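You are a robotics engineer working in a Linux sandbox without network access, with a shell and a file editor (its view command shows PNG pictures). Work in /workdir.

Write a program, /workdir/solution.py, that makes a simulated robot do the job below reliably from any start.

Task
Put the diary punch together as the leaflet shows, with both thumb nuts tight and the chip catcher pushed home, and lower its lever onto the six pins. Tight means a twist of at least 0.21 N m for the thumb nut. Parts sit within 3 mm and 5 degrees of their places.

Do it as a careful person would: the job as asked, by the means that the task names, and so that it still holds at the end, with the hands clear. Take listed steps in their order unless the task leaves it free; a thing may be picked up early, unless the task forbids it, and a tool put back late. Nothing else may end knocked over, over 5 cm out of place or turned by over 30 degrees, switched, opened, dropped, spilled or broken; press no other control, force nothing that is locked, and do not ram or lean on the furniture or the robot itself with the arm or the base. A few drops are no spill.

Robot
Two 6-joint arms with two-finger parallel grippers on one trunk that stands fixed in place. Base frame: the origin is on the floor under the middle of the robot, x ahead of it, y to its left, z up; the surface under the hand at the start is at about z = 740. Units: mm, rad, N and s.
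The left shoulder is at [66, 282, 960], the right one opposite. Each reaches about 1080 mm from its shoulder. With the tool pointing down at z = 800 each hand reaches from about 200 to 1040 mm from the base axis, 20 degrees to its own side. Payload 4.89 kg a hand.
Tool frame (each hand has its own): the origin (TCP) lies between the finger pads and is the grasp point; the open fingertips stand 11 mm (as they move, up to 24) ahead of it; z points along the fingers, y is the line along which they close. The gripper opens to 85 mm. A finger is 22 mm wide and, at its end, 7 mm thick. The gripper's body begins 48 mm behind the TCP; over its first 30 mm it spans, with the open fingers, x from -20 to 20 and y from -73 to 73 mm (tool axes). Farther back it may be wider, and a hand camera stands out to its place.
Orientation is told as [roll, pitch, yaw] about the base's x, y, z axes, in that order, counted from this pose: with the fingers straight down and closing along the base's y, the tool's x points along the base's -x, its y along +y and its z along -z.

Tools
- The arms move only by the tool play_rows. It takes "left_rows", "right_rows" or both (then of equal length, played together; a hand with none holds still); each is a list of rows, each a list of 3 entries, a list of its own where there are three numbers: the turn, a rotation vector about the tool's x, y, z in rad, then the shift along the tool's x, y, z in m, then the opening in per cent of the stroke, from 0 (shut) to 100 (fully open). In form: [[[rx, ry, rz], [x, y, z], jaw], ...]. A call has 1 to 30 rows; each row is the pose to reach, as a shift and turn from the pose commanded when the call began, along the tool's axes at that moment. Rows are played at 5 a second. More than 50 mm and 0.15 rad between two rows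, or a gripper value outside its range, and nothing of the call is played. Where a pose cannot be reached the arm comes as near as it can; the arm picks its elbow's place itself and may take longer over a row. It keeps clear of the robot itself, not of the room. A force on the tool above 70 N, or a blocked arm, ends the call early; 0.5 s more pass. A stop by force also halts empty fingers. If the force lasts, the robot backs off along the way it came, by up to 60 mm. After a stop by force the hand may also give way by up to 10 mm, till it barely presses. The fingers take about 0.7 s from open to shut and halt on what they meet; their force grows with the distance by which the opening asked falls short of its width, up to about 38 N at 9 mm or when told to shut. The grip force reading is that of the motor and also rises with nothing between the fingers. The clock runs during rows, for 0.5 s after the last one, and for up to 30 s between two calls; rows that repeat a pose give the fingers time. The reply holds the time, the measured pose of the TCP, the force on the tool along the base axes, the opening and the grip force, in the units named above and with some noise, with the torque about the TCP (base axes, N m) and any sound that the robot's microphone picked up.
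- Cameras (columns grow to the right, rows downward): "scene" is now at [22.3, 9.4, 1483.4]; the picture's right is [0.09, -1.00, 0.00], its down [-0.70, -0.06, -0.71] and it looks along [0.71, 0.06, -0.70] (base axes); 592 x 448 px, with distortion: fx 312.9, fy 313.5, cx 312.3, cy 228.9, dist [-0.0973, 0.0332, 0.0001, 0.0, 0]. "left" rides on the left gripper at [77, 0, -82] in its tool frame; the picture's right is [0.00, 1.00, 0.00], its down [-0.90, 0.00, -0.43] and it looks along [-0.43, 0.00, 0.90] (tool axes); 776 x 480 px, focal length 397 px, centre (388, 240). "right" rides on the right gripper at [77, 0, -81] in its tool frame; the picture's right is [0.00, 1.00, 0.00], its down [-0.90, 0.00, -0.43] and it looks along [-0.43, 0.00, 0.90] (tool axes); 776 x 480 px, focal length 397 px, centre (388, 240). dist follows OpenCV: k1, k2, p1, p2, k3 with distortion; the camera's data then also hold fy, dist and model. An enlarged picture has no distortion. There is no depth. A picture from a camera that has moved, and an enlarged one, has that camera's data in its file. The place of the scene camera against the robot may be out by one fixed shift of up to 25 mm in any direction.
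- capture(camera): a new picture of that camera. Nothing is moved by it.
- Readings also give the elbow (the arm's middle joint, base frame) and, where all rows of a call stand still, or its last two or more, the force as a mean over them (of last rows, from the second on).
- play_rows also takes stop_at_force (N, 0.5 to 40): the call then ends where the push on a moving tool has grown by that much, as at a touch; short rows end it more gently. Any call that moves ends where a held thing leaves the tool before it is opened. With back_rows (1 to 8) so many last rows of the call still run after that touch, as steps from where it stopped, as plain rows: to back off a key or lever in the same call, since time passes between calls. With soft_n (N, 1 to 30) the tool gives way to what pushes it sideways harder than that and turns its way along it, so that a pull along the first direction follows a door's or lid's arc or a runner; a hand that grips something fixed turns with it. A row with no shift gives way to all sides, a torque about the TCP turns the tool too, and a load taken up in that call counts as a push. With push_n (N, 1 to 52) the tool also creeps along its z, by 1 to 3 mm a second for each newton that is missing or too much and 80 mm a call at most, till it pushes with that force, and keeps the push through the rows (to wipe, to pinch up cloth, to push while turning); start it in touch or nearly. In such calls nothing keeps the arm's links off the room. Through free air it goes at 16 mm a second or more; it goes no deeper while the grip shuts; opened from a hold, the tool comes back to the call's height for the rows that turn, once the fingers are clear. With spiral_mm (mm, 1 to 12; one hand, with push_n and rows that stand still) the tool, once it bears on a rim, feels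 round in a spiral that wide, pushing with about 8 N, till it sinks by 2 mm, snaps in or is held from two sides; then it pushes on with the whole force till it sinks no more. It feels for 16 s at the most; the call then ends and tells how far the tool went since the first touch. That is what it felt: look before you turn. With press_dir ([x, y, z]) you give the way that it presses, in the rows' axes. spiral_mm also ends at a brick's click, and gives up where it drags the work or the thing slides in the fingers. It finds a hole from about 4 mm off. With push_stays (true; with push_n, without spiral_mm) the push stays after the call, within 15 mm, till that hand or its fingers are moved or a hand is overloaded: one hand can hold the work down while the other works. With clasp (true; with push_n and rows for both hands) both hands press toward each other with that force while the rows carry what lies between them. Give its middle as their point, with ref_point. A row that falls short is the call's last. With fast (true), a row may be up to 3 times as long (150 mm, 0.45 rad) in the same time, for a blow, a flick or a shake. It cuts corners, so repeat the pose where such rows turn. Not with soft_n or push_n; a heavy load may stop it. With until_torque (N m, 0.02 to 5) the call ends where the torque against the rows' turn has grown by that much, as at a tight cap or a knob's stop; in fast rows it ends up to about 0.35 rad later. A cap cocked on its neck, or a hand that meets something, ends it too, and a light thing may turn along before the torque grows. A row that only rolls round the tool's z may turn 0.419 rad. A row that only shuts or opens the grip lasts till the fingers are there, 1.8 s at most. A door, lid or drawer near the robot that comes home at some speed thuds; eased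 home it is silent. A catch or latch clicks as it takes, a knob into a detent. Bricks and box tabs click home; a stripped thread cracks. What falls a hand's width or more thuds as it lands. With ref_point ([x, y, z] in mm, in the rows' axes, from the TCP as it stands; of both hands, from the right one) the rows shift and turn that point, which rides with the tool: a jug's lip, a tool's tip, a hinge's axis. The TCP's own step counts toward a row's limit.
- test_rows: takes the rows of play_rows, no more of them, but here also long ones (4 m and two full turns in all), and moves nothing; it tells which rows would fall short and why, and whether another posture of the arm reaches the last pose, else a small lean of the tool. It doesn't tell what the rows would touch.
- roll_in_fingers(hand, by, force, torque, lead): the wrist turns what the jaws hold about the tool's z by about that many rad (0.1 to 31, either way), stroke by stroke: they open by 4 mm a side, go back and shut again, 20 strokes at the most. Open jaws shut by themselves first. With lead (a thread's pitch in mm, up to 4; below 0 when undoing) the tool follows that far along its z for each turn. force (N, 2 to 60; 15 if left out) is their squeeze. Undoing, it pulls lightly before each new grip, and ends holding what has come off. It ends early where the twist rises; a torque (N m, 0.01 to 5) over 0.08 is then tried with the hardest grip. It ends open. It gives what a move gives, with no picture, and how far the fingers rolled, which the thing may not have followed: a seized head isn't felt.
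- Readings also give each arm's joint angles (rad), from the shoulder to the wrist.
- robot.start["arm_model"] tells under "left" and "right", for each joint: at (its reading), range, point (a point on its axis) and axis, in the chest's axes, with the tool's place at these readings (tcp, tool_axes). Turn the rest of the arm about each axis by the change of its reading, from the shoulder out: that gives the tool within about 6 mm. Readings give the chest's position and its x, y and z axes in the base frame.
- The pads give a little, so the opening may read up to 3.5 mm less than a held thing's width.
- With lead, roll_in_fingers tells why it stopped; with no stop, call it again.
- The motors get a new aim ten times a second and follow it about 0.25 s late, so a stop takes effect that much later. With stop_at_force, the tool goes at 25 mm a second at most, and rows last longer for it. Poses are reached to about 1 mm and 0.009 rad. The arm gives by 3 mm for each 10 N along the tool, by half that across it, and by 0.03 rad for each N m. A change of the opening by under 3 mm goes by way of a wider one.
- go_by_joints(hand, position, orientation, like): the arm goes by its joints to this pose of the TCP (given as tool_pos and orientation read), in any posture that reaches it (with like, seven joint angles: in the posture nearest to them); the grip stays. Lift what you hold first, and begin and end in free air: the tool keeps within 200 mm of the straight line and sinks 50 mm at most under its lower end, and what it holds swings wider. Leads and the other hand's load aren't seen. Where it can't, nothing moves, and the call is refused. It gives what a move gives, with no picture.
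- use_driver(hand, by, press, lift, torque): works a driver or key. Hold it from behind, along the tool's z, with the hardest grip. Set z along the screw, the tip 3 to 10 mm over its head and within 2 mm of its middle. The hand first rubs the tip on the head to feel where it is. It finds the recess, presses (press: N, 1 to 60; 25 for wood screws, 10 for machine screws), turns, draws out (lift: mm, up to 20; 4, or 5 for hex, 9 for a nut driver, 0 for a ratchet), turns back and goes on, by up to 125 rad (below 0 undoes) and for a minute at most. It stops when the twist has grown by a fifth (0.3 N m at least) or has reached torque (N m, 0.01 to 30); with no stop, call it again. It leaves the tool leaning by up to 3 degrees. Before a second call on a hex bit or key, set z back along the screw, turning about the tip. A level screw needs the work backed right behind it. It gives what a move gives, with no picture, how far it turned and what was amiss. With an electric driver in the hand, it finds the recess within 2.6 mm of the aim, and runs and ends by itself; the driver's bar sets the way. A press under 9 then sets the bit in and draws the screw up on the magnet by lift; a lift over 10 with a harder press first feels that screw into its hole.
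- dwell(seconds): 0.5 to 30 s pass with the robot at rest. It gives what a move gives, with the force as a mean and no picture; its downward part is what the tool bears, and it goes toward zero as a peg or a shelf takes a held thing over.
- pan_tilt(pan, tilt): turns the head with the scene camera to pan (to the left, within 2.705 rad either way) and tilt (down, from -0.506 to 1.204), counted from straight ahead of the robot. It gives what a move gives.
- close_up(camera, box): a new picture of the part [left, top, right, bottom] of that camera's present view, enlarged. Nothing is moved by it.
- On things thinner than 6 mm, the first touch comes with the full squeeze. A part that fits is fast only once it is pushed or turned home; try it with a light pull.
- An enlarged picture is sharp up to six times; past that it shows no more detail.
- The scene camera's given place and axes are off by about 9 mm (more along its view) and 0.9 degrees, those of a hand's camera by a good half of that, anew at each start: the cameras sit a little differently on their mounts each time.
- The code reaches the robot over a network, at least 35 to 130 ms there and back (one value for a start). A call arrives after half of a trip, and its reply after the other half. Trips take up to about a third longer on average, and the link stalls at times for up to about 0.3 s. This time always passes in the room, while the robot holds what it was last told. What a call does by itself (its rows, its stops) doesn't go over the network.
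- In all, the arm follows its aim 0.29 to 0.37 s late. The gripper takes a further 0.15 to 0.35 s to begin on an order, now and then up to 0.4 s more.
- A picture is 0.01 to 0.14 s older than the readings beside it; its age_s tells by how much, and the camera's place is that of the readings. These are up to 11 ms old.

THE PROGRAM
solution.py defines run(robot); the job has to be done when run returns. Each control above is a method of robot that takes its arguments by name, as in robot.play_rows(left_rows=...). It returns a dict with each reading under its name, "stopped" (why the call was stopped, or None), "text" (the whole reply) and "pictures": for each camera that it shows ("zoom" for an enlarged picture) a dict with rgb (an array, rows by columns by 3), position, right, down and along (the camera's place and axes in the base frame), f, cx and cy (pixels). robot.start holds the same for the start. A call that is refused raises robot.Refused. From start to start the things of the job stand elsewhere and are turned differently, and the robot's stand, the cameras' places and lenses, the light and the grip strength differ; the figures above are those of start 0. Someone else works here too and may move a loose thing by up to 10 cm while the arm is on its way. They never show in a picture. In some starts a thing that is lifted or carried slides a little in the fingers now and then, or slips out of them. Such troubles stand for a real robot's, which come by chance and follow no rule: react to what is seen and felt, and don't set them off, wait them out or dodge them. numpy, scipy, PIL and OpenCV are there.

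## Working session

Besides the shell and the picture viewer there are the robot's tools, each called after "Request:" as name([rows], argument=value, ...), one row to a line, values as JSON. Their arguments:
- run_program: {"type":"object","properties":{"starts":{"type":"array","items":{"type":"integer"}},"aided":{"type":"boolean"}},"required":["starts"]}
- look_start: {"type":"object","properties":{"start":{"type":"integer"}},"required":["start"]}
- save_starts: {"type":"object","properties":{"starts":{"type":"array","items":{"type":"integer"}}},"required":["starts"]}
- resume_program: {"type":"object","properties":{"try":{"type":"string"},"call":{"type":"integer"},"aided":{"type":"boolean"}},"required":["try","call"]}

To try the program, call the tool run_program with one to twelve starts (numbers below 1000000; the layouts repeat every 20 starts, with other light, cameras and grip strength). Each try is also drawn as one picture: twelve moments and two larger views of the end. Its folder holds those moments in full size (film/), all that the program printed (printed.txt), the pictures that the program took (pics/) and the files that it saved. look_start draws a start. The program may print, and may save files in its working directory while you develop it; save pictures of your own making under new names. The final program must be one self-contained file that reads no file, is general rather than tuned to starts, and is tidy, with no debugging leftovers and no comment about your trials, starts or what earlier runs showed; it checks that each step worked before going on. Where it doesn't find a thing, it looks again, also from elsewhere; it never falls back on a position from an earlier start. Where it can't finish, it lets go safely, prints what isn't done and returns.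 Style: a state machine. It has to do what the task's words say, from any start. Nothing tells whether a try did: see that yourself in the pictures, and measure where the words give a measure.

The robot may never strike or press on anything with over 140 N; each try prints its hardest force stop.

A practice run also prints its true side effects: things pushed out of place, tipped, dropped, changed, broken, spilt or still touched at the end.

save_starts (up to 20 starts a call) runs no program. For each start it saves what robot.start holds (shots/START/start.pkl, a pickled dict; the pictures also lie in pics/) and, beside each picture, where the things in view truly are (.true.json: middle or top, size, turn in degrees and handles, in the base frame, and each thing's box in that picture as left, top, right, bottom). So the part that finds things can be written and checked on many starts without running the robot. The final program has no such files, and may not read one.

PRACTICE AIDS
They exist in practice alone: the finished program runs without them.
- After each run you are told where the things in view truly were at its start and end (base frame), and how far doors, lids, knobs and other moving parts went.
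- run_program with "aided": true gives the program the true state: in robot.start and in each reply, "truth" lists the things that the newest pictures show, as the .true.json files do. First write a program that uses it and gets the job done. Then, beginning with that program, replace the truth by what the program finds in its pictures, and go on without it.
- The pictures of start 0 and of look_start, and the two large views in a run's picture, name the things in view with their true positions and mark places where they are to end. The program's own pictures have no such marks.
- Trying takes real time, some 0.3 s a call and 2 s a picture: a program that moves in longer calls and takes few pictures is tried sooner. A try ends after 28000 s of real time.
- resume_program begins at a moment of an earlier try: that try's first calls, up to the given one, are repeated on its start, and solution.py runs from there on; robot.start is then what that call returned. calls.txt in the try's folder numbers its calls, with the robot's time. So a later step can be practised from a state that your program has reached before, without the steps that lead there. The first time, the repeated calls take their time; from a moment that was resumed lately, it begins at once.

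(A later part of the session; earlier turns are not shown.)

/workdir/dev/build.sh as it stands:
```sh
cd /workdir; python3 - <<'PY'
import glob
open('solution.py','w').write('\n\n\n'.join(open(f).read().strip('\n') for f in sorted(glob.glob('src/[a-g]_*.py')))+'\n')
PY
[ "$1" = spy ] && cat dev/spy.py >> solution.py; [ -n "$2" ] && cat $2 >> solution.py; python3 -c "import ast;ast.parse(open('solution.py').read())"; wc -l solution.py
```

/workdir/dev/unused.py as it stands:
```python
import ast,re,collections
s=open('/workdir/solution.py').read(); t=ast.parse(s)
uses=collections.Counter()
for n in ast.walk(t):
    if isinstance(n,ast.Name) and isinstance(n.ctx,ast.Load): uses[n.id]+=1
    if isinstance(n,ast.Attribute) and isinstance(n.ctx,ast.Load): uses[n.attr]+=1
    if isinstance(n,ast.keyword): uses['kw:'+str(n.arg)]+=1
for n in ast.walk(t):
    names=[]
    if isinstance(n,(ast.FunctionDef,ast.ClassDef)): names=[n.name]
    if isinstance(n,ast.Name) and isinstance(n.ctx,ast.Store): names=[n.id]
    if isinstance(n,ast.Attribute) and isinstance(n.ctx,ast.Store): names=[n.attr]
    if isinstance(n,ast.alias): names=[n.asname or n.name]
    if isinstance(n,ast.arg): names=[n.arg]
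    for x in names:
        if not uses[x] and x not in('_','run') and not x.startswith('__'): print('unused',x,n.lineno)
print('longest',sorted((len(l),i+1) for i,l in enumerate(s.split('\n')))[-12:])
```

View /tmp/m.png

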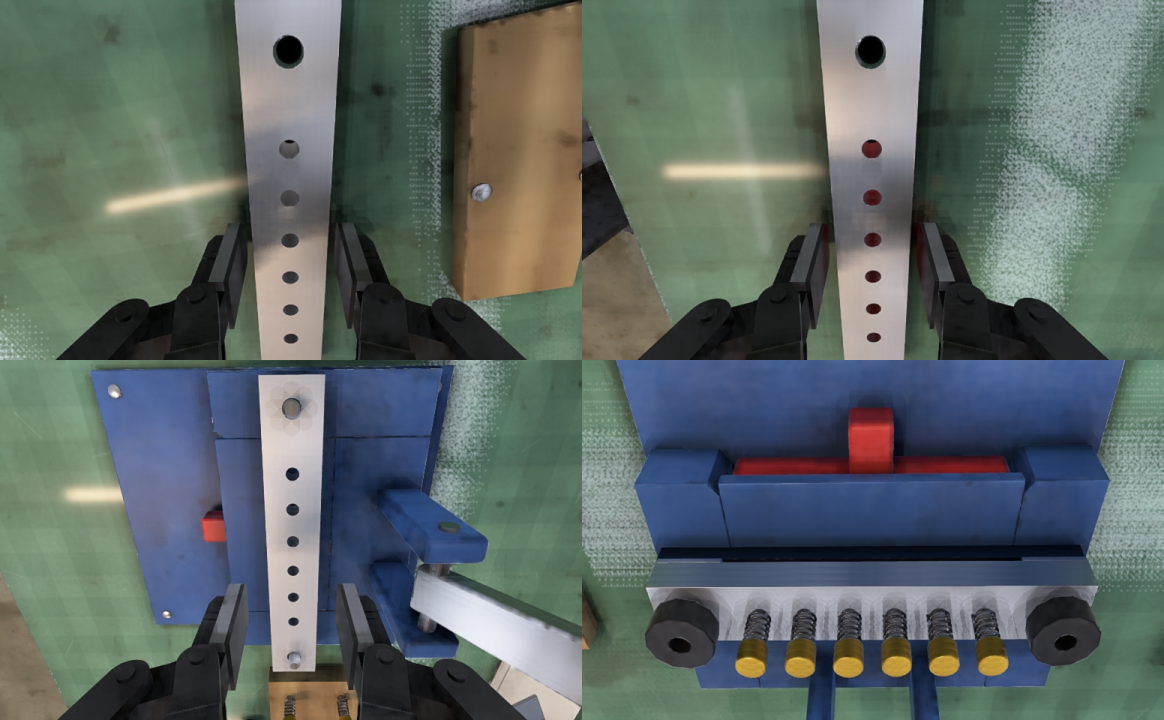

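```bash
cd /workdir; sh dev/build.sh; python3 dev/unused.py 2>&1 | tail -5; awk 'length>120{print FILENAME": "FNR": "length}' solution.py; diff dev/final_035.py solution.py; grep -n -i -E "open\(|pickle|truth|start [0-9]|trial|debug" solution.py; cp solution.py dev/final_042.py; cp -r src src_042
```

```text
1765 solution.py
longest [(110, 508), (110, 1137), (111, 661), (111, 1218), (111, 1395), (112, 812), (112, 1360), (112, 1707), (113, 1062), (113, 1748), (114, 1396), (117, 1357)]
36a37
> LEVER_HALF_WIDTH = 65.0
73a75,76
> CLIMB = 15.0                    # the most that it rises or sinks from row to row
> APPROACH = 45.0                 # the last stretch of the way to a part, which is done by feel
1090a1094,1096
>     def outside(self, points):
>         return (points[:, :2] @ self.outward.T - self.offsets).max(1)
> 
1093,1094c1099,1103
<         low = points[points[:, 2] < self.top, :2]
<         return (low @ self.outward.T - self.offsets).max(1).min(initial=np.inf)
---
>         return self.outside(points[points[:, 2] < self.top]).min(initial=np.inf)
> 
>     def lift_over(self, points):
>         """How far these points have to rise to be well clear of it."""
>         return self.top + CLEARANCE - points[self.outside(points) < CLEARANCE, 2].min(initial=np.inf)
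1139c1148,1153
<         return np.max(ahead - foot - LEANING_BACK * height)
---
>         return np.max(ahead - foot - LEANING_BACK * height, initial=-np.inf)
> 
>     def under_lever(self, points):
>         """Whether the open lever bars the way down to where the feeling for these points begins."""
>         in_line = np.abs(points[:, 1] - self.punch[1, 3]) < LEVER_HALF_WIDTH
>         return self.beyond(points[in_line] + APPROACH * Z, LEVER_FOOT) > 0
1219a1234
>         found = [frame for frame in found if not self.under_lever(place(frame, part.bulk))]
1342c1357
<                     - 2 * max(self.beyond(hand, leaflet), 0) - 30 * lean - grasp.cost)
---
>                     - 2 * max(self.beyond(hand, leaflet), 0) - 500 * self.under_lever(hand) - 30 * lean - grasp.cost)
1358a1374,1375
>         if self.under_lever(place(frame @ grasp.tool, hand_points(grasp.opening))):
>             raise Setback('the lever is in the way to the %s' % part.thing.name)
1363c1380
<         self.travel(arm, shifted(frame @ grasp.tool, 60 * up), max(TRAVEL_HEIGHT, top + 55))
---
>         self.travel(arm, shifted(frame @ grasp.tool, (APPROACH + 15) * up), max(TRAVEL_HEIGHT, top + 55))
1366,1367c1383,1384
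<         arm.move(shifted(tool, 45 * up))
<         if arm.feel(-45 * up, 6) and arm.tool[2, 3] > tool[2, 3] + 2:
---
>         arm.move(shifted(tool, APPROACH * up))
>         if arm.feel(-APPROACH * up, 6) and arm.tool[2, 3] > tool[2, 3] + 2:
1376a1394,1406
>     def low_way(self, arm, target, load):
>         """A way to a pose that is nowhere higher than the things near it need. `load`: in the tool's frame."""
>         obstacles = [obstacle for obstacle in self.obstacles() if obstacle.top < self.punch[2, 3] + TRAVEL_HEIGHT]
>         # A stand may hold a part that has been overlooked.
>         obstacles += [Obstacle(stand + Z * (PIN_IN_RACK + PIN_LENGTH - RACK_TOP)) for stand in self.stands]
>         way = arm.rows_to(self.way_to(arm, target, 0), 20, 0.1)
>         given = np.array([tool[2, 3] for tool in way])
>         least = np.concatenate([given[:1], np.full(len(way) - 2, given.min()), given[-1:]])
>         lifts = [max(obstacle.lift_over(place(tool, load)) for obstacle in obstacles) for tool in way]
>         rows = np.arange(len(way))
>         heights = np.max(np.maximum(given + lifts, least) - CLIMB * np.abs(rows - rows[:, None]), axis=1)
>         return [shifted(tool, Z * rise) for tool, rise in zip(way, heights - given)] + [target]
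> 
1378c1408
<         """Lifts what is held and takes it to a pose, no higher than the things near its way need."""
---
>         """Lifts what is held and takes it to a pose. It is kept low, so that it has not far to fall."""
1382d1411
<         target = hold.tool_for(frame)
1384,1391c1413
<         obstacles = [obstacle for obstacle in self.obstacles() if obstacle.top < self.punch[2, 3] + TRAVEL_HEIGHT]
<         for height in np.linspace(50, TRAVEL_HEIGHT, 13):
<             way = self.way_to(arm, target, height)
<             swept = np.vstack([place(tool, load) for tool in arm.rows_to(way[:-1], 12, 0.1)])
<             swept = swept[len(load) * (len(arm.rows_to(way[:1], 12, 0.1)) - 1):]
<             if min(obstacle.room(swept - CLEARANCE * Z) for obstacle in obstacles) > CLEARANCE:
<                 break
<         arm.move(*way, step=25)
---
>         arm.move(*self.low_way(arm, hold.tool_for(frame), load), step=26)
```

Request:
run_program(starts=[104,105,106,107,108,109,110,111,112,113,114,115])

```text
start 104: the program ran to its end; ended at 749 s after 378 calls; force stops 0; side effects: none; picture: runs/042_start104/film.png
truly, at the start (base frame, mm): chip catcher middle [677.0, 234.0, 750.0], turned -93.0 degrees; die plate middle [890.0, 290.0, 756.0], turned -90.0 degrees; pin guide middle [817.0, 302.0, 750.0], turned -78.0 degrees; punch pin middle [810.0, -130.0, 768.0], turned -90.0 degrees; punch pin middle [810.0, -170.0, 768.0], turned -90.0 degrees; punch pin middle [810.0, -210.0, 768.0], turned -90.0 degrees; punch pin middle [860.0, -130.0, 768.0], turned -90.0 degrees; punch pin middle [860.0, -170.0, 768.0], turned -90.0 degrees; punch pin middle [860.0, -210.0, 768.0], turned -90.0 degrees; thumb nut middle [622.0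, -110.0, 749.0], turned -83.0 degrees; thumb nut middle [662.0, -170.0, 749.0], turned -123.0 degrees; diary punch lever middle [940.0, 50.0, 927.0], turned to 125.0 degrees (shut 0.0, open 125.0)
truly, at the end (base frame, mm): chip catcher middle [796.0, 49.0, 756.0], turned -90.0 degrees; die plate middle [815.0, 50.0, 780.0], turned -90.0 degrees; pin guide middle [815.0, 49.0, 795.0], turned -90.0 degrees; punch pin middle [815.0, 97.0, 812.0], turned -89.0 degrees; punch pin middle [814.0, 59.0, 812.0], turned -90.0 degrees; punch pin middle [814.0, 21.0, 812.0], turned -84.0 degrees; punch pin middle [814.0, 78.0, 812.0], turned -82.0 degrees; punch pin middle [814.0, 40.0, 812.0], turned -91.0 degrees; punch pin middle [814.0, 2.0, 812.0], turned -83.0 degrees; thumb nut middle [815.0, -28.0, 814.0], turned -114.0 degrees; thumb nut middle [815.0, 128.0, 814.0], turned -156.0 degrees
truly, parts that move: diary punch lever turns from 0 (shut) to 125 (open) degrees: 125 at the start, -0 to 125 on the way, -0 at the end
The punch is together and its lever is down.

start 105: the program ran to its end; ended at 762 s after 389 calls; force stops 0; side effects: none; picture: runs/042_start105/film.png
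truly, at the start (base frame, mm): chip catcher middle [677.0, 245.0, 750.0], turned -86.0 degrees; die plate middle [890.0, 290.0, 756.0], turned -90.0 degrees; pin guide middle [808.0, 337.0, 750.0], turned -86.0 degrees; punch pin middle [810.0, -130.0, 768.0], turned -90.0 degrees; punch pin middle [810.0, -170.0, 768.0], turned -90.0 degrees; punch pin middle [810.0, -210.0, 768.0], turned -90.0 degrees; punch pin middle [860.0, -130.0, 768.0], turned -90.0 degrees; punch pin middle [860.0, -170.0, 768.0], turned -90.0 degrees; punch pin middle [860.0, -210.0, 768.0], turned -90.0 degrees; thumb nut middle [644.0, -25.0, 749.0], turned -123.0 degrees; thumb nut middle [646.0, -184.0, 749.0], turned -97.0 degrees; diary punch lever middle [940.0, 50.0, 927.0], turned to 125.0 degrees (shut 0.0, open 125.0)
truly, at the end (base frame, mm): chip catcher middle [796.0, 49.0, 756.0], turned -90.0 degrees; die plate middle [815.0, 49.0, 780.0], turned -90.0 degrees; pin guide middle [815.0, 49.0, 795.0], turned -90.0 degrees; punch pin middle [815.0, 97.0, 812.0], turned -90.0 degrees; punch pin middle [816.0, 59.0, 812.0], turned -89.0 degrees; punch pin middle [815.0, 21.0, 812.0], turned -90.0 degrees; punch pin middle [815.0, 78.0, 812.0], turned -80.0 degrees; punch pin middle [815.0, 40.0, 812.0], turned -90.0 degrees; punch pin middle [815.0, 2.0, 812.0], turned -89.0 degrees; thumb nut middle [815.0, -28.0, 814.0], turned -154.0 degrees; thumb nut middle [815.0, 128.0, 814.0], turned -132.0 degrees
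truly, parts that move: diary punch lever turns from 0 (shut) to 125 (open) degrees: 125 at the start, -0 to 125 on the way, -0 at the end
Setback in "set the thumb nuts on the studs": the thumb nut is no longer where it was seen.
The punch is together and its lever is down.

start 106: the program ran to its end; ended at 725 s after 386 calls; force stops 0; side effects: none; picture: runs/042_start106/film.png
truly, at the start (base frame, mm): chip catcher middle [649.0, 267.0, 750.0], turned -110.0 degrees; die plate middle [890.0, 290.0, 756.0], turned -90.0 degrees; pin guide middle [788.0, 288.0, 750.0], turned -97.0 degrees; punch pin middle [810.0, -130.0, 768.0], turned -90.0 degrees; punch pin middle [810.0, -170.0, 768.0], turned -90.0 degrees; punch pin middle [810.0, -210.0, 768.0], turned -90.0 degrees; punch pin middle [860.0, -130.0, 768.0], turned -90.0 degrees; punch pin middle [860.0, -170.0, 768.0], turned -90.0 degrees; punch pin middle [860.0, -210.0, 768.0], turned -90.0 degrees; thumb nut middle [643.0, -83.0, 749.0], turned -129.0 degrees; thumb nut middle [613.0, -175.0, 749.0], turned -60.0 degrees
truly, at the end (base frame, mm): chip catcher middle [795.0, 49.0, 756.0], turned -90.0 degrees; die plate middle [816.0, 50.0, 780.0], turned -90.0 degrees; pin guide middle [815.0, 50.0, 795.0], turned -90.0 degrees; punch pin middle [815.0, 98.0, 812.0], turned -90.0 degrees; punch pin middle [815.0, 60.0, 812.0], turned -90.0 degrees; punch pin middle [814.0, 22.0, 812.0], turned -90.0 degrees; punch pin middle [814.0, 79.0, 812.0], turned -90.0 degrees; punch pin middle [815.0, 41.0, 812.0], turned -90.0 degrees; punch pin middle [814.0, 3.0, 812.0], turned -90.0 degrees; thumb nut middle [815.0, -28.0, 814.0], turned -159.0 degrees; thumb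 nut middle [815.0, 128.0, 814.0], turned -88.0 degrees
truly, parts that move: diary punch lever turns from 0 (shut) to 125 (open) degrees: 125 at the start, -0 to 125 on the way, -0 at the end
The punch is together and its lever is down.

start 107: the program ran to its end; ended at 800 s after 384 calls; force stops 0; side effects: none; picture: runs/042_start107/film.png
truly, at the start (base frame, mm): chip catcher middle [685.0, 265.0, 750.0], turned -97.0 degrees; die plate middle [889.0, 293.0, 756.0], turned -89.0 degrees; pin guide middle [805.0, 272.0, 750.0], turned -71.0 degrees; punch pin middle [810.0, -130.0, 768.0], turned -90.0 degrees; punch pin middle [810.0, -170.0, 768.0], turned -90.0 degrees; punch pin middle [810.0, -210.0, 768.0], turned -90.0 degrees; punch pin middle [860.0, -130.0, 768.0], turned -90.0 degrees; punch pin middle [860.0, -170.0, 768.0], turned -90.0 degrees; punch pin middle [860.0, -210.0, 768.0], turned -90.0 degrees; thumb nut middle [670.0, -145.0, 749.0], turned -68.0 degrees; thumb nut middle [702.0, -218.0, 749.0], turned -102.0 degrees
truly, at the end (base frame, mm): chip catcher middle [796.0, 50.0, 756.0], turned -90.0 degrees; die plate middle [815.0, 50.0, 780.0], turned -90.0 degrees; pin guide middle [815.0, 49.0, 795.0], turned -90.0 degrees; punch pin middle [815.0, 1.0, 812.0], turned -83.0 degrees; punch pin middle [815.0, 77.0, 812.0], turned -82.0 degrees; punch pin middle [815.0, 40.0, 812.0], turned -90.0 degrees; punch pin middle [815.0, 97.0, 812.0], turned -90.0 degrees; punch pin middle [815.0, 59.0, 812.0], turned -91.0 degrees; punch pin middle [815.0, 20.0, 812.0], turned -84.0 degrees; thumb nut middle [815.0, -28.0, 814.0], turned -93.0 degrees; thumb nut middle [815.0, 128.0, 814.0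], turned -132.0 degrees
truly, parts that move: diary punch lever turns from 0 (shut) to 125 (open) degrees: 125 at the start, -0 to 125 on the way, -0 at the end
The punch is together and its lever is down.

start 108: the program ran to its end; ended at 766 s after 375 calls; force stops 0; side effects: none; picture: runs/042_start108/film.png
truly, at the start (base frame, mm): chip catcher middle [693.0, 309.0, 750.0], turned -106.0 degrees; die plate middle [890.0, 290.0, 756.0], turned -90.0 degrees; pin guide middle [803.0, 307.0, 750.0], turned -100.0 degrees; punch pin middle [810.0, -130.0, 768.0], turned -90.0 degrees; punch pin middle [810.0, -170.0, 768.0], turned -90.0 degrees; punch pin middle [810.0, -210.0, 768.0], turned -90.0 degrees; punch pin middle [860.0, -130.0, 768.0], turned -90.0 degrees; punch pin middle [860.0, -170.0, 768.0], turned -90.0 degrees; punch pin middle [860.0, -210.0, 768.0], turned -90.0 degrees; thumb nut middle [606.0, -50.0, 749.0], turned -111.0 degrees; thumb nut middle [714.0, -186.0, 749.0], turned -58.0 degrees
truly, at the end (base frame, mm): chip catcher middle [796.0, 50.0, 756.0], turned -90.0 degrees; die plate middle [815.0, 50.0, 780.0], turned -90.0 degrees; pin guide middle [814.0, 49.0, 795.0], turned -90.0 degrees; punch pin middle [814.0, 97.0, 812.0], turned -89.0 degrees; punch pin middle [814.0, 59.0, 812.0], turned -90.0 degrees; punch pin middle [815.0, 21.0, 812.0], turned -81.0 degrees; punch pin middle [815.0, 78.0, 812.0], turned -83.0 degrees; punch pin middle [814.0, 40.0, 812.0], turned -88.0 degrees; punch pin middle [815.0, 2.0, 812.0], turned -89.0 degrees; thumb nut middle [815.0, 128.0, 814.0], turned -139.0 degrees; thumb nut middle [815.0, -28.0, 814.0], turned -82.0 degrees
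truly, parts that move: diary punch lever turns from 0 (shut) to 125 (open) degrees: 125 at the start, -0 to 125 on the way, -0 at the end
The punch is together and its lever is down.

start 109: the program ran to its end; ended at 722 s after 368 calls; force stops 0; side effects: none; picture: runs/042_start109/film.png
truly, at the start (base frame, mm): chip catcher middle [699.0, 251.0, 750.0], turned -86.0 degrees; die plate middle [890.0, 290.0, 756.0], turned -90.0 degrees; pin guide middle [815.0, 317.0, 750.0], turned -97.0 degrees; punch pin middle [810.0, -130.0, 768.0], turned -90.0 degrees; punch pin middle [810.0, -170.0, 768.0], turned -90.0 degrees; punch pin middle [810.0, -210.0, 768.0], turned -90.0 degrees; punch pin middle [860.0, -130.0, 768.0], turned -90.0 degrees; punch pin middle [860.0, -170.0, 768.0], turned -90.0 degrees; punch pin middle [860.0, -210.0, 768.0], turned -90.0 degrees; thumb nut middle [634.0, -5.0, 749.0], turned -83.0 degrees; thumb nut middle [739.0, -261.0, 749.0], turned -59.0 degrees; diary punch lever middle [940.0, 50.0, 927.0], turned to 125.0 degrees (shut 0.0, open 125.0)
truly, at the end (base frame, mm): chip catcher middle [796.0, 49.0, 756.0], turned -90.0 degrees; die plate middle [815.0, 49.0, 780.0], turned -90.0 degrees; pin guide middle [816.0, 49.0, 795.0], turned -90.0 degrees; punch pin middle [815.0, 97.0, 812.0], turned -89.0 degrees; punch pin middle [815.0, 59.0, 812.0], turned -89.0 degrees; punch pin middle [816.0, 21.0, 812.0], turned -82.0 degrees; punch pin middle [816.0, 78.0, 812.0], turned -89.0 degrees; punch pin middle [815.0, 40.0, 812.0], turned -90.0 degrees; punch pin middle [815.0, 2.0, 812.0], turned -90.0 degrees; thumb nut middle [815.0, -28.0, 814.0], turned -110.0 degrees; thumb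 nut middle [815.0, 128.0, 814.0], turned -84.0 degrees
truly, parts that move: diary punch lever turns from 0 (shut) to 125 (open) degrees: 125 at the start, -0 to 125 on the way, -0 at the end
The punch is together and its lever is down.

start 110: the program ran to its end; ended at 747 s after 380 calls; force stops 0; side effects: none; picture: runs/042_start110/film.png
truly, at the start (base frame, mm): chip catcher middle [676.0, 263.0, 750.0], turned -111.0 degrees; die plate middle [890.0, 290.0, 756.0], turned -90.0 degrees; pin guide middle [829.0, 329.0, 750.0], turned -89.0 degrees; punch pin middle [810.0, -130.0, 768.0], turned -90.0 degrees; punch pin middle [810.0, -170.0, 768.0], turned -90.0 degrees; punch pin middle [810.0, -210.0, 768.0], turned -90.0 degrees; punch pin middle [860.0, -130.0, 768.0], turned -90.0 degrees; punch pin middle [860.0, -170.0, 768.0], turned -90.0 degrees; punch pin middle [860.0, -210.0, 768.0], turned -90.0 degrees; thumb nut middle [672.0, -106.0, 749.0], turned -85.0 degrees; thumb nut middle [744.0, -232.0, 749.0], turned -86.0 degrees
truly, at the end (base frame, mm): chip catcher middle [796.0, 49.0, 756.0], turned -90.0 degrees; die plate middle [815.0, 50.0, 780.0], turned -90.0 degrees; pin guide middle [814.0, 49.0, 795.0], turned -90.0 degrees; punch pin middle [815.0, 96.0, 812.0], turned -90.0 degrees; punch pin middle [815.0, 59.0, 812.0], turned -90.0 degrees; punch pin middle [814.0, 21.0, 812.0], turned -83.0 degrees; punch pin middle [814.0, 77.0, 812.0], turned -85.0 degrees; punch pin middle [815.0, 40.0, 812.0], turned -90.0 degrees; punch pin middle [815.0, 2.0, 812.0], turned -90.0 degrees; thumb nut middle [815.0, 128.0, 814.0], turned -102.0 degrees; thumb nut middle [815.0, -28.0, 814.0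], turned -110.0 degrees
truly, parts that move: diary punch lever turns from 0 (shut) to 125 (open) degrees: 125 at the start, -0 to 125 on the way, -0 at the end
Setback in "set the thumb nuts on the studs": the thumb nut is no longer where it was seen.
The punch is together and its lever is down.

start 111: the program ran to its end; ended at 755 s after 386 calls; force stops 0; side effects: none; picture: runs/042_start111/film.png
truly, at the start (base frame, mm): chip catcher middle [677.0, 279.0, 750.0], turned -107.0 degrees; die plate middle [890.0, 290.0, 756.0], turned -90.0 degrees; pin guide middle [791.0, 279.0, 750.0], turned -102.0 degrees; punch pin middle [810.0, -130.0, 768.0], turned -90.0 degrees; punch pin middle [810.0, -170.0, 768.0], turned -90.0 degrees; punch pin middle [810.0, -210.0, 768.0], turned -90.0 degrees; punch pin middle [860.0, -130.0, 768.0], turned -90.0 degrees; punch pin middle [860.0, -170.0, 768.0], turned -90.0 degrees; punch pin middle [860.0, -210.0, 768.0], turned -90.0 degrees; thumb nut middle [764.0, -197.0, 749.0], turned -119.0 degrees; thumb nut middle [711.0, -225.0, 749.0], turned -103.0 degrees
truly, at the end (base frame, mm): chip catcher middle [796.0, 50.0, 756.0], turned -90.0 degrees; die plate middle [816.0, 49.0, 780.0], turned -90.0 degrees; pin guide middle [816.0, 50.0, 795.0], turned -90.0 degrees; punch pin middle [815.0, 97.0, 812.0], turned -82.0 degrees; punch pin middle [815.0, 59.0, 812.0], turned -90.0 degrees; punch pin middle [815.0, 22.0, 812.0], turned -90.0 degrees; punch pin middle [816.0, 78.0, 812.0], turned -90.0 degrees; punch pin middle [815.0, 40.0, 812.0], turned -89.0 degrees; punch pin middle [815.0, 3.0, 812.0], turned -90.0 degrees; thumb nut middle [815.0, -28.0, 814.0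], turned -113.0 degrees; thumb nut middle [815.0, 128.0, 814.0], turned -127.0 degrees
truly, parts that move: diary punch lever turns from 0 (shut) to 125 (open) degrees: 125 at the start, -0 to 125 on the way, -0 at the end
The punch is together and its lever is down.

start 112: the program ran to its end; ended at 712 s after 356 calls; force stops 0; side effects: none; picture: runs/042_start112/film.png
truly, at the start (base frame, mm): chip catcher middle [682.0, 266.0, 750.0], turned -69.0 degrees; die plate middle [890.0, 290.0, 756.0], turned -90.0 degrees; pin guide middle [804.0, 332.0, 750.0], turned -79.0 degrees; punch pin middle [810.0, -130.0, 768.0], turned -90.0 degrees; punch pin middle [810.0, -170.0, 768.0], turned -90.0 degrees; punch pin middle [810.0, -210.0, 768.0], turned -90.0 degrees; punch pin middle [860.0, -130.0, 768.0], turned -90.0 degrees; punch pin middle [860.0, -170.0, 768.0], turned -90.0 degrees; punch pin middle [860.0, -210.0, 768.0], turned -90.0 degrees; thumb nut middle [770.0, -146.0, 749.0], turned -89.0 degrees; thumb nut middle [767.0, -214.0, 749.0], turned -127.0 degrees
truly, at the end (base frame, mm): chip catcher middle [796.0, 50.0, 756.0], turned -90.0 degrees; die plate middle [815.0, 50.0, 780.0], turned -90.0 degrees; pin guide middle [815.0, 49.0, 795.0], turned -90.0 degrees; punch pin middle [816.0, 97.0, 812.0], turned -89.0 degrees; punch pin middle [815.0, 59.0, 812.0], turned -90.0 degrees; punch pin middle [815.0, 20.0, 812.0], turned -90.0 degrees; punch pin middle [815.0, 78.0, 812.0], turned -90.0 degrees; punch pin middle [815.0, 40.0, 812.0], turned -90.0 degrees; punch pin middle [815.0, 2.0, 812.0], turned -90.0 degrees; thumb nut middle [815.0, -28.0, 814.0], turned -87.0 degrees; thumb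 nut middle [815.0, 128.0, 814.0], turned -127.0 degrees
truly, parts that move: diary punch lever turns from 0 (shut) to 125 (open) degrees: 125 at the start, -0 to 125 on the way, -0 at the end
The punch is together and its lever is down.

start 113: the program ran to its end; ended at 729 s after 383 calls; force stops 0; side effects: none; picture: runs/042_start113/film.png
truly, at the start (base frame, mm): chip catcher middle [688.0, 305.0, 750.0], turned -111.0 degrees; die plate middle [890.0, 290.0, 756.0], turned -90.0 degrees; pin guide middle [827.0, 330.0, 750.0], turned -91.0 degrees; punch pin middle [810.0, -130.0, 768.0], turned -90.0 degrees; punch pin middle [810.0, -170.0, 768.0], turned -90.0 degrees; punch pin middle [810.0, -210.0, 768.0], turned -90.0 degrees; punch pin middle [860.0, -130.0, 768.0], turned -90.0 degrees; punch pin middle [860.0, -170.0, 768.0], turned -90.0 degrees; punch pin middle [860.0, -210.0, 768.0], turned -90.0 degrees; thumb nut middle [770.0, -160.0, 749.0], turned -84.0 degrees; thumb nut middle [727.0, -216.0, 749.0], turned -88.0 degrees; diary punch lever middle [940.0, 50.0, 927.0], turned to 125.0 degrees (shut 0.0, open 125.0)
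truly, at the end (base frame, mm): chip catcher middle [796.0, 49.0, 756.0], turned -90.0 degrees; die plate middle [815.0, 50.0, 780.0], turned -90.0 degrees; pin guide middle [814.0, 50.0, 795.0], turned -90.0 degrees; punch pin middle [815.0, 97.0, 812.0], turned -90.0 degrees; punch pin middle [815.0, 59.0, 812.0], turned -90.0 degrees; punch pin middle [815.0, 22.0, 812.0], turned -90.0 degrees; punch pin middle [815.0, 78.0, 812.0], turned -91.0 degrees; punch pin middle [815.0, 40.0, 812.0], turned -91.0 degrees; punch pin middle [815.0, 3.0, 812.0], turned -90.0 degrees; thumb nut middle [815.0, -28.0, 814.0], turned -82.0 degrees; thumb nut middle [815.0, 128.0, 814.0], turned -117.0 degrees
truly, parts that move: diary punch lever turns from 0 (shut) to 125 (open) degrees: 125 at the start, -0 to 125 on the way, -0 at the end
The punch is together and its lever is down.

start 114: the program ran to its end; ended at 725 s after 363 calls; force stops 0; side effects: none; picture: runs/042_start114/film.png
truly, at the start (base frame, mm): chip catcher middle [646.0, 281.0, 750.0], turned -86.0 degrees; die plate middle [893.0, 294.0, 756.0], turned -90.0 degrees; pin guide middle [815.0, 296.0, 750.0], turned -98.0 degrees; punch pin middle [810.0, -130.0, 768.0], turned -90.0 degrees; punch pin middle [810.0, -170.0, 768.0], turned -90.0 degrees; punch pin middle [810.0, -210.0, 768.0], turned -90.0 degrees; punch pin middle [860.0, -130.0, 768.0], turned -90.0 degrees; punch pin middle [860.0, -170.0, 768.0], turned -90.0 degrees; punch pin middle [860.0, -210.0, 768.0], turned -90.0 degrees; thumb nut middle [647.0, -142.0, 749.0], turned -72.0 degrees; thumb nut middle [733.0, -248.0, 749.0], turned -86.0 degrees; diary punch lever middle [940.0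, 50.0, 927.0], turned to 125.0 degrees (shut 0.0, open 125.0)
truly, at the end (base frame, mm): chip catcher middle [796.0, 50.0, 756.0], turned -90.0 degrees; die plate middle [815.0, 49.0, 780.0], turned -90.0 degrees; pin guide middle [815.0, 49.0, 795.0], turned -90.0 degrees; punch pin middle [815.0, 97.0, 812.0], turned -89.0 degrees; punch pin middle [815.0, 58.0, 812.0], turned -90.0 degrees; punch pin middle [815.0, 20.0, 812.0], turned -90.0 degrees; punch pin middle [816.0, 78.0, 812.0], turned -86.0 degrees; punch pin middle [815.0, 40.0, 812.0], turned -90.0 degrees; punch pin middle [815.0, 2.0, 812.0], turned -82.0 degrees; thumb nut middle [815.0, -28.0, 814.0], turned -97.0 degrees; thumb nut middle [815.0, 128.0, 814.0], turned -116.0 degrees
truly, parts that move: diary punch lever turns from 0 (shut) to 125 (open) degrees: 125 at the start, -0 to 125 on the way, -0 at the end
The punch is together and its lever is down.

start 115: the program ran to its end; ended at 847 s after 408 calls; force stops 0; side effects: none; picture: runs/042_start115/film.png
truly, at the start (base frame, mm): chip catcher middle [661.0, 275.0, 750.0], turned -105.0 degrees; die plate middle [890.0, 290.0, 756.0], turned -90.0 degrees; pin guide middle [786.0, 311.0, 750.0], turned -81.0 degrees; punch pin middle [810.0, -130.0, 768.0], turned -90.0 degrees; punch pin middle [810.0, -170.0, 768.0], turned -90.0 degrees; punch pin middle [810.0, -210.0, 768.0], turned -90.0 degrees; punch pin middle [860.0, -130.0, 768.0], turned -90.0 degrees; punch pin middle [860.0, -170.0, 768.0], turned -90.0 degrees; punch pin middle [860.0, -210.0, 768.0], turned -90.0 degrees; thumb nut middle [631.0, -61.0, 749.0], turned -80.0 degrees; thumb nut middle [677.0, -143.0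, 749.0], turned -78.0 degrees; diary punch lever middle [940.0, 50.0, 927.0], turned to 125.0 degrees (shut 0.0, open 125.0)
truly, at the end (base frame, mm): chip catcher middle [796.0, 50.0, 756.0], turned -90.0 degrees; die plate middle [815.0, 50.0, 780.0], turned -90.0 degrees; pin guide middle [815.0, 50.0, 795.0], turned -90.0 degrees; punch pin middle [816.0, 97.0, 812.0], turned -90.0 degrees; punch pin middle [815.0, 60.0, 812.0], turned -90.0 degrees; punch pin middle [816.0, 2.0, 812.0], turned 80.0 degrees; punch pin middle [815.0, 78.0, 812.0], turned -90.0 degrees; punch pin middle [815.0, 40.0, 812.0], turned -90.0 degrees; punch pin middle [816.0, 21.0, 812.0], turned -90.0 degrees; thumb nut middle [815.0, -28.0, 814.0], turned -109.0 degrees; thumb nut middle [815.0, 128.0, 814.0], turned -115.0 degrees
truly, parts that move: diary punch lever turns from 0 (shut) to 125 (open) degrees: 125 at the start, -0 to 125 on the way, -0 at the end
Setback in "put the pins in": the part slipped out of the fingers.
The punch is together and its lever is down.
```

```bash
cd /workdir; for d in runs/042_start*; do echo "$(basename $d): $(cut -c1-170 $d/printed.txt | tr '\n' '|')"; done
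```

```text
042_start104: The punch is together and its lever is down.|
042_start105: Setback in "set the thumb nuts on the studs": the thumb nut is no longer where it was seen.|The punch is together and its lever is down.|
042_start106: The punch is together and its lever is down.|
042_start107: The punch is together and its lever is down.|
042_start108: The punch is together and its lever is down.|
042_start109: The punch is together and its lever is down.|
042_start110: Setback in "set the thumb nuts on the studs": the thumb nut is no longer where it was seen.|The punch is together and its lever is down.|
042_start111: The punch is together and its lever is down.|
042_start112: The punch is together and its lever is down.|
042_start113: The punch is together and its lever is down.|
042_start114: The punch is together and its lever is down.|
042_start115: Setback in "put the pins in": the part slipped out of the fingers.|The punch is together and its lever is down.|
```

View /workdir/runs/042_start115/film.png

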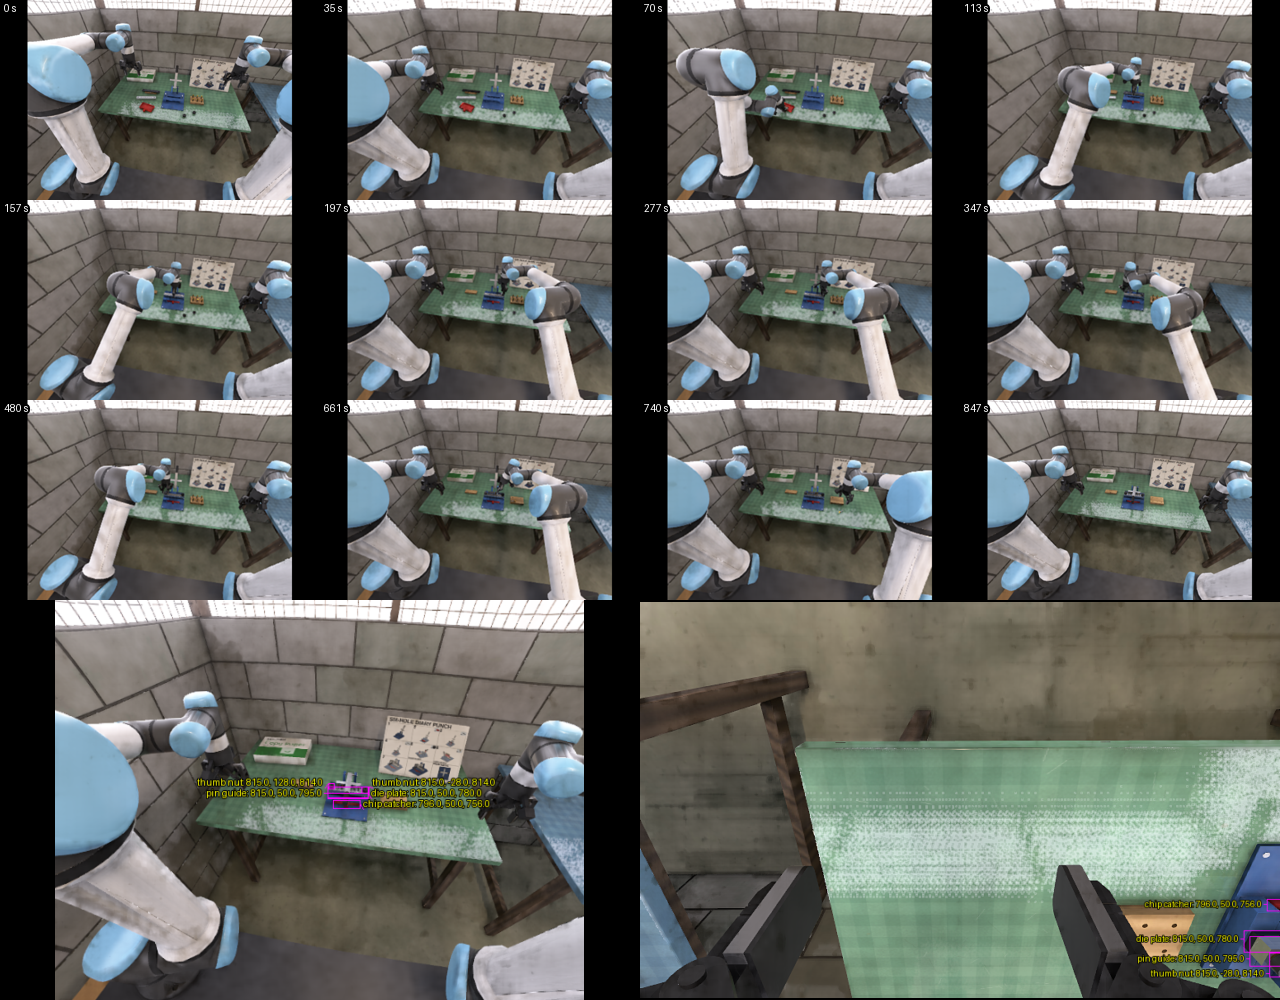

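```bash
cd /workdir; cp -r runs/042_start* data/; cmp solution.py runs/042_start115/solution.py && cmp solution.py dev/final_042.py && echo same; tail -4 solution.py; grep -h twist_nut data/04[01]_start*/log.txt | awk '{print $3}' | sort -n | sed -n '1p;$p'; grep -c twist_nut data/04[01]_start*/log.txt | awk -F: '{s+=$2} END{print s}'
```

```text
same


def run(robot):
    Job(robot).run()
0.45
0.6
36
```

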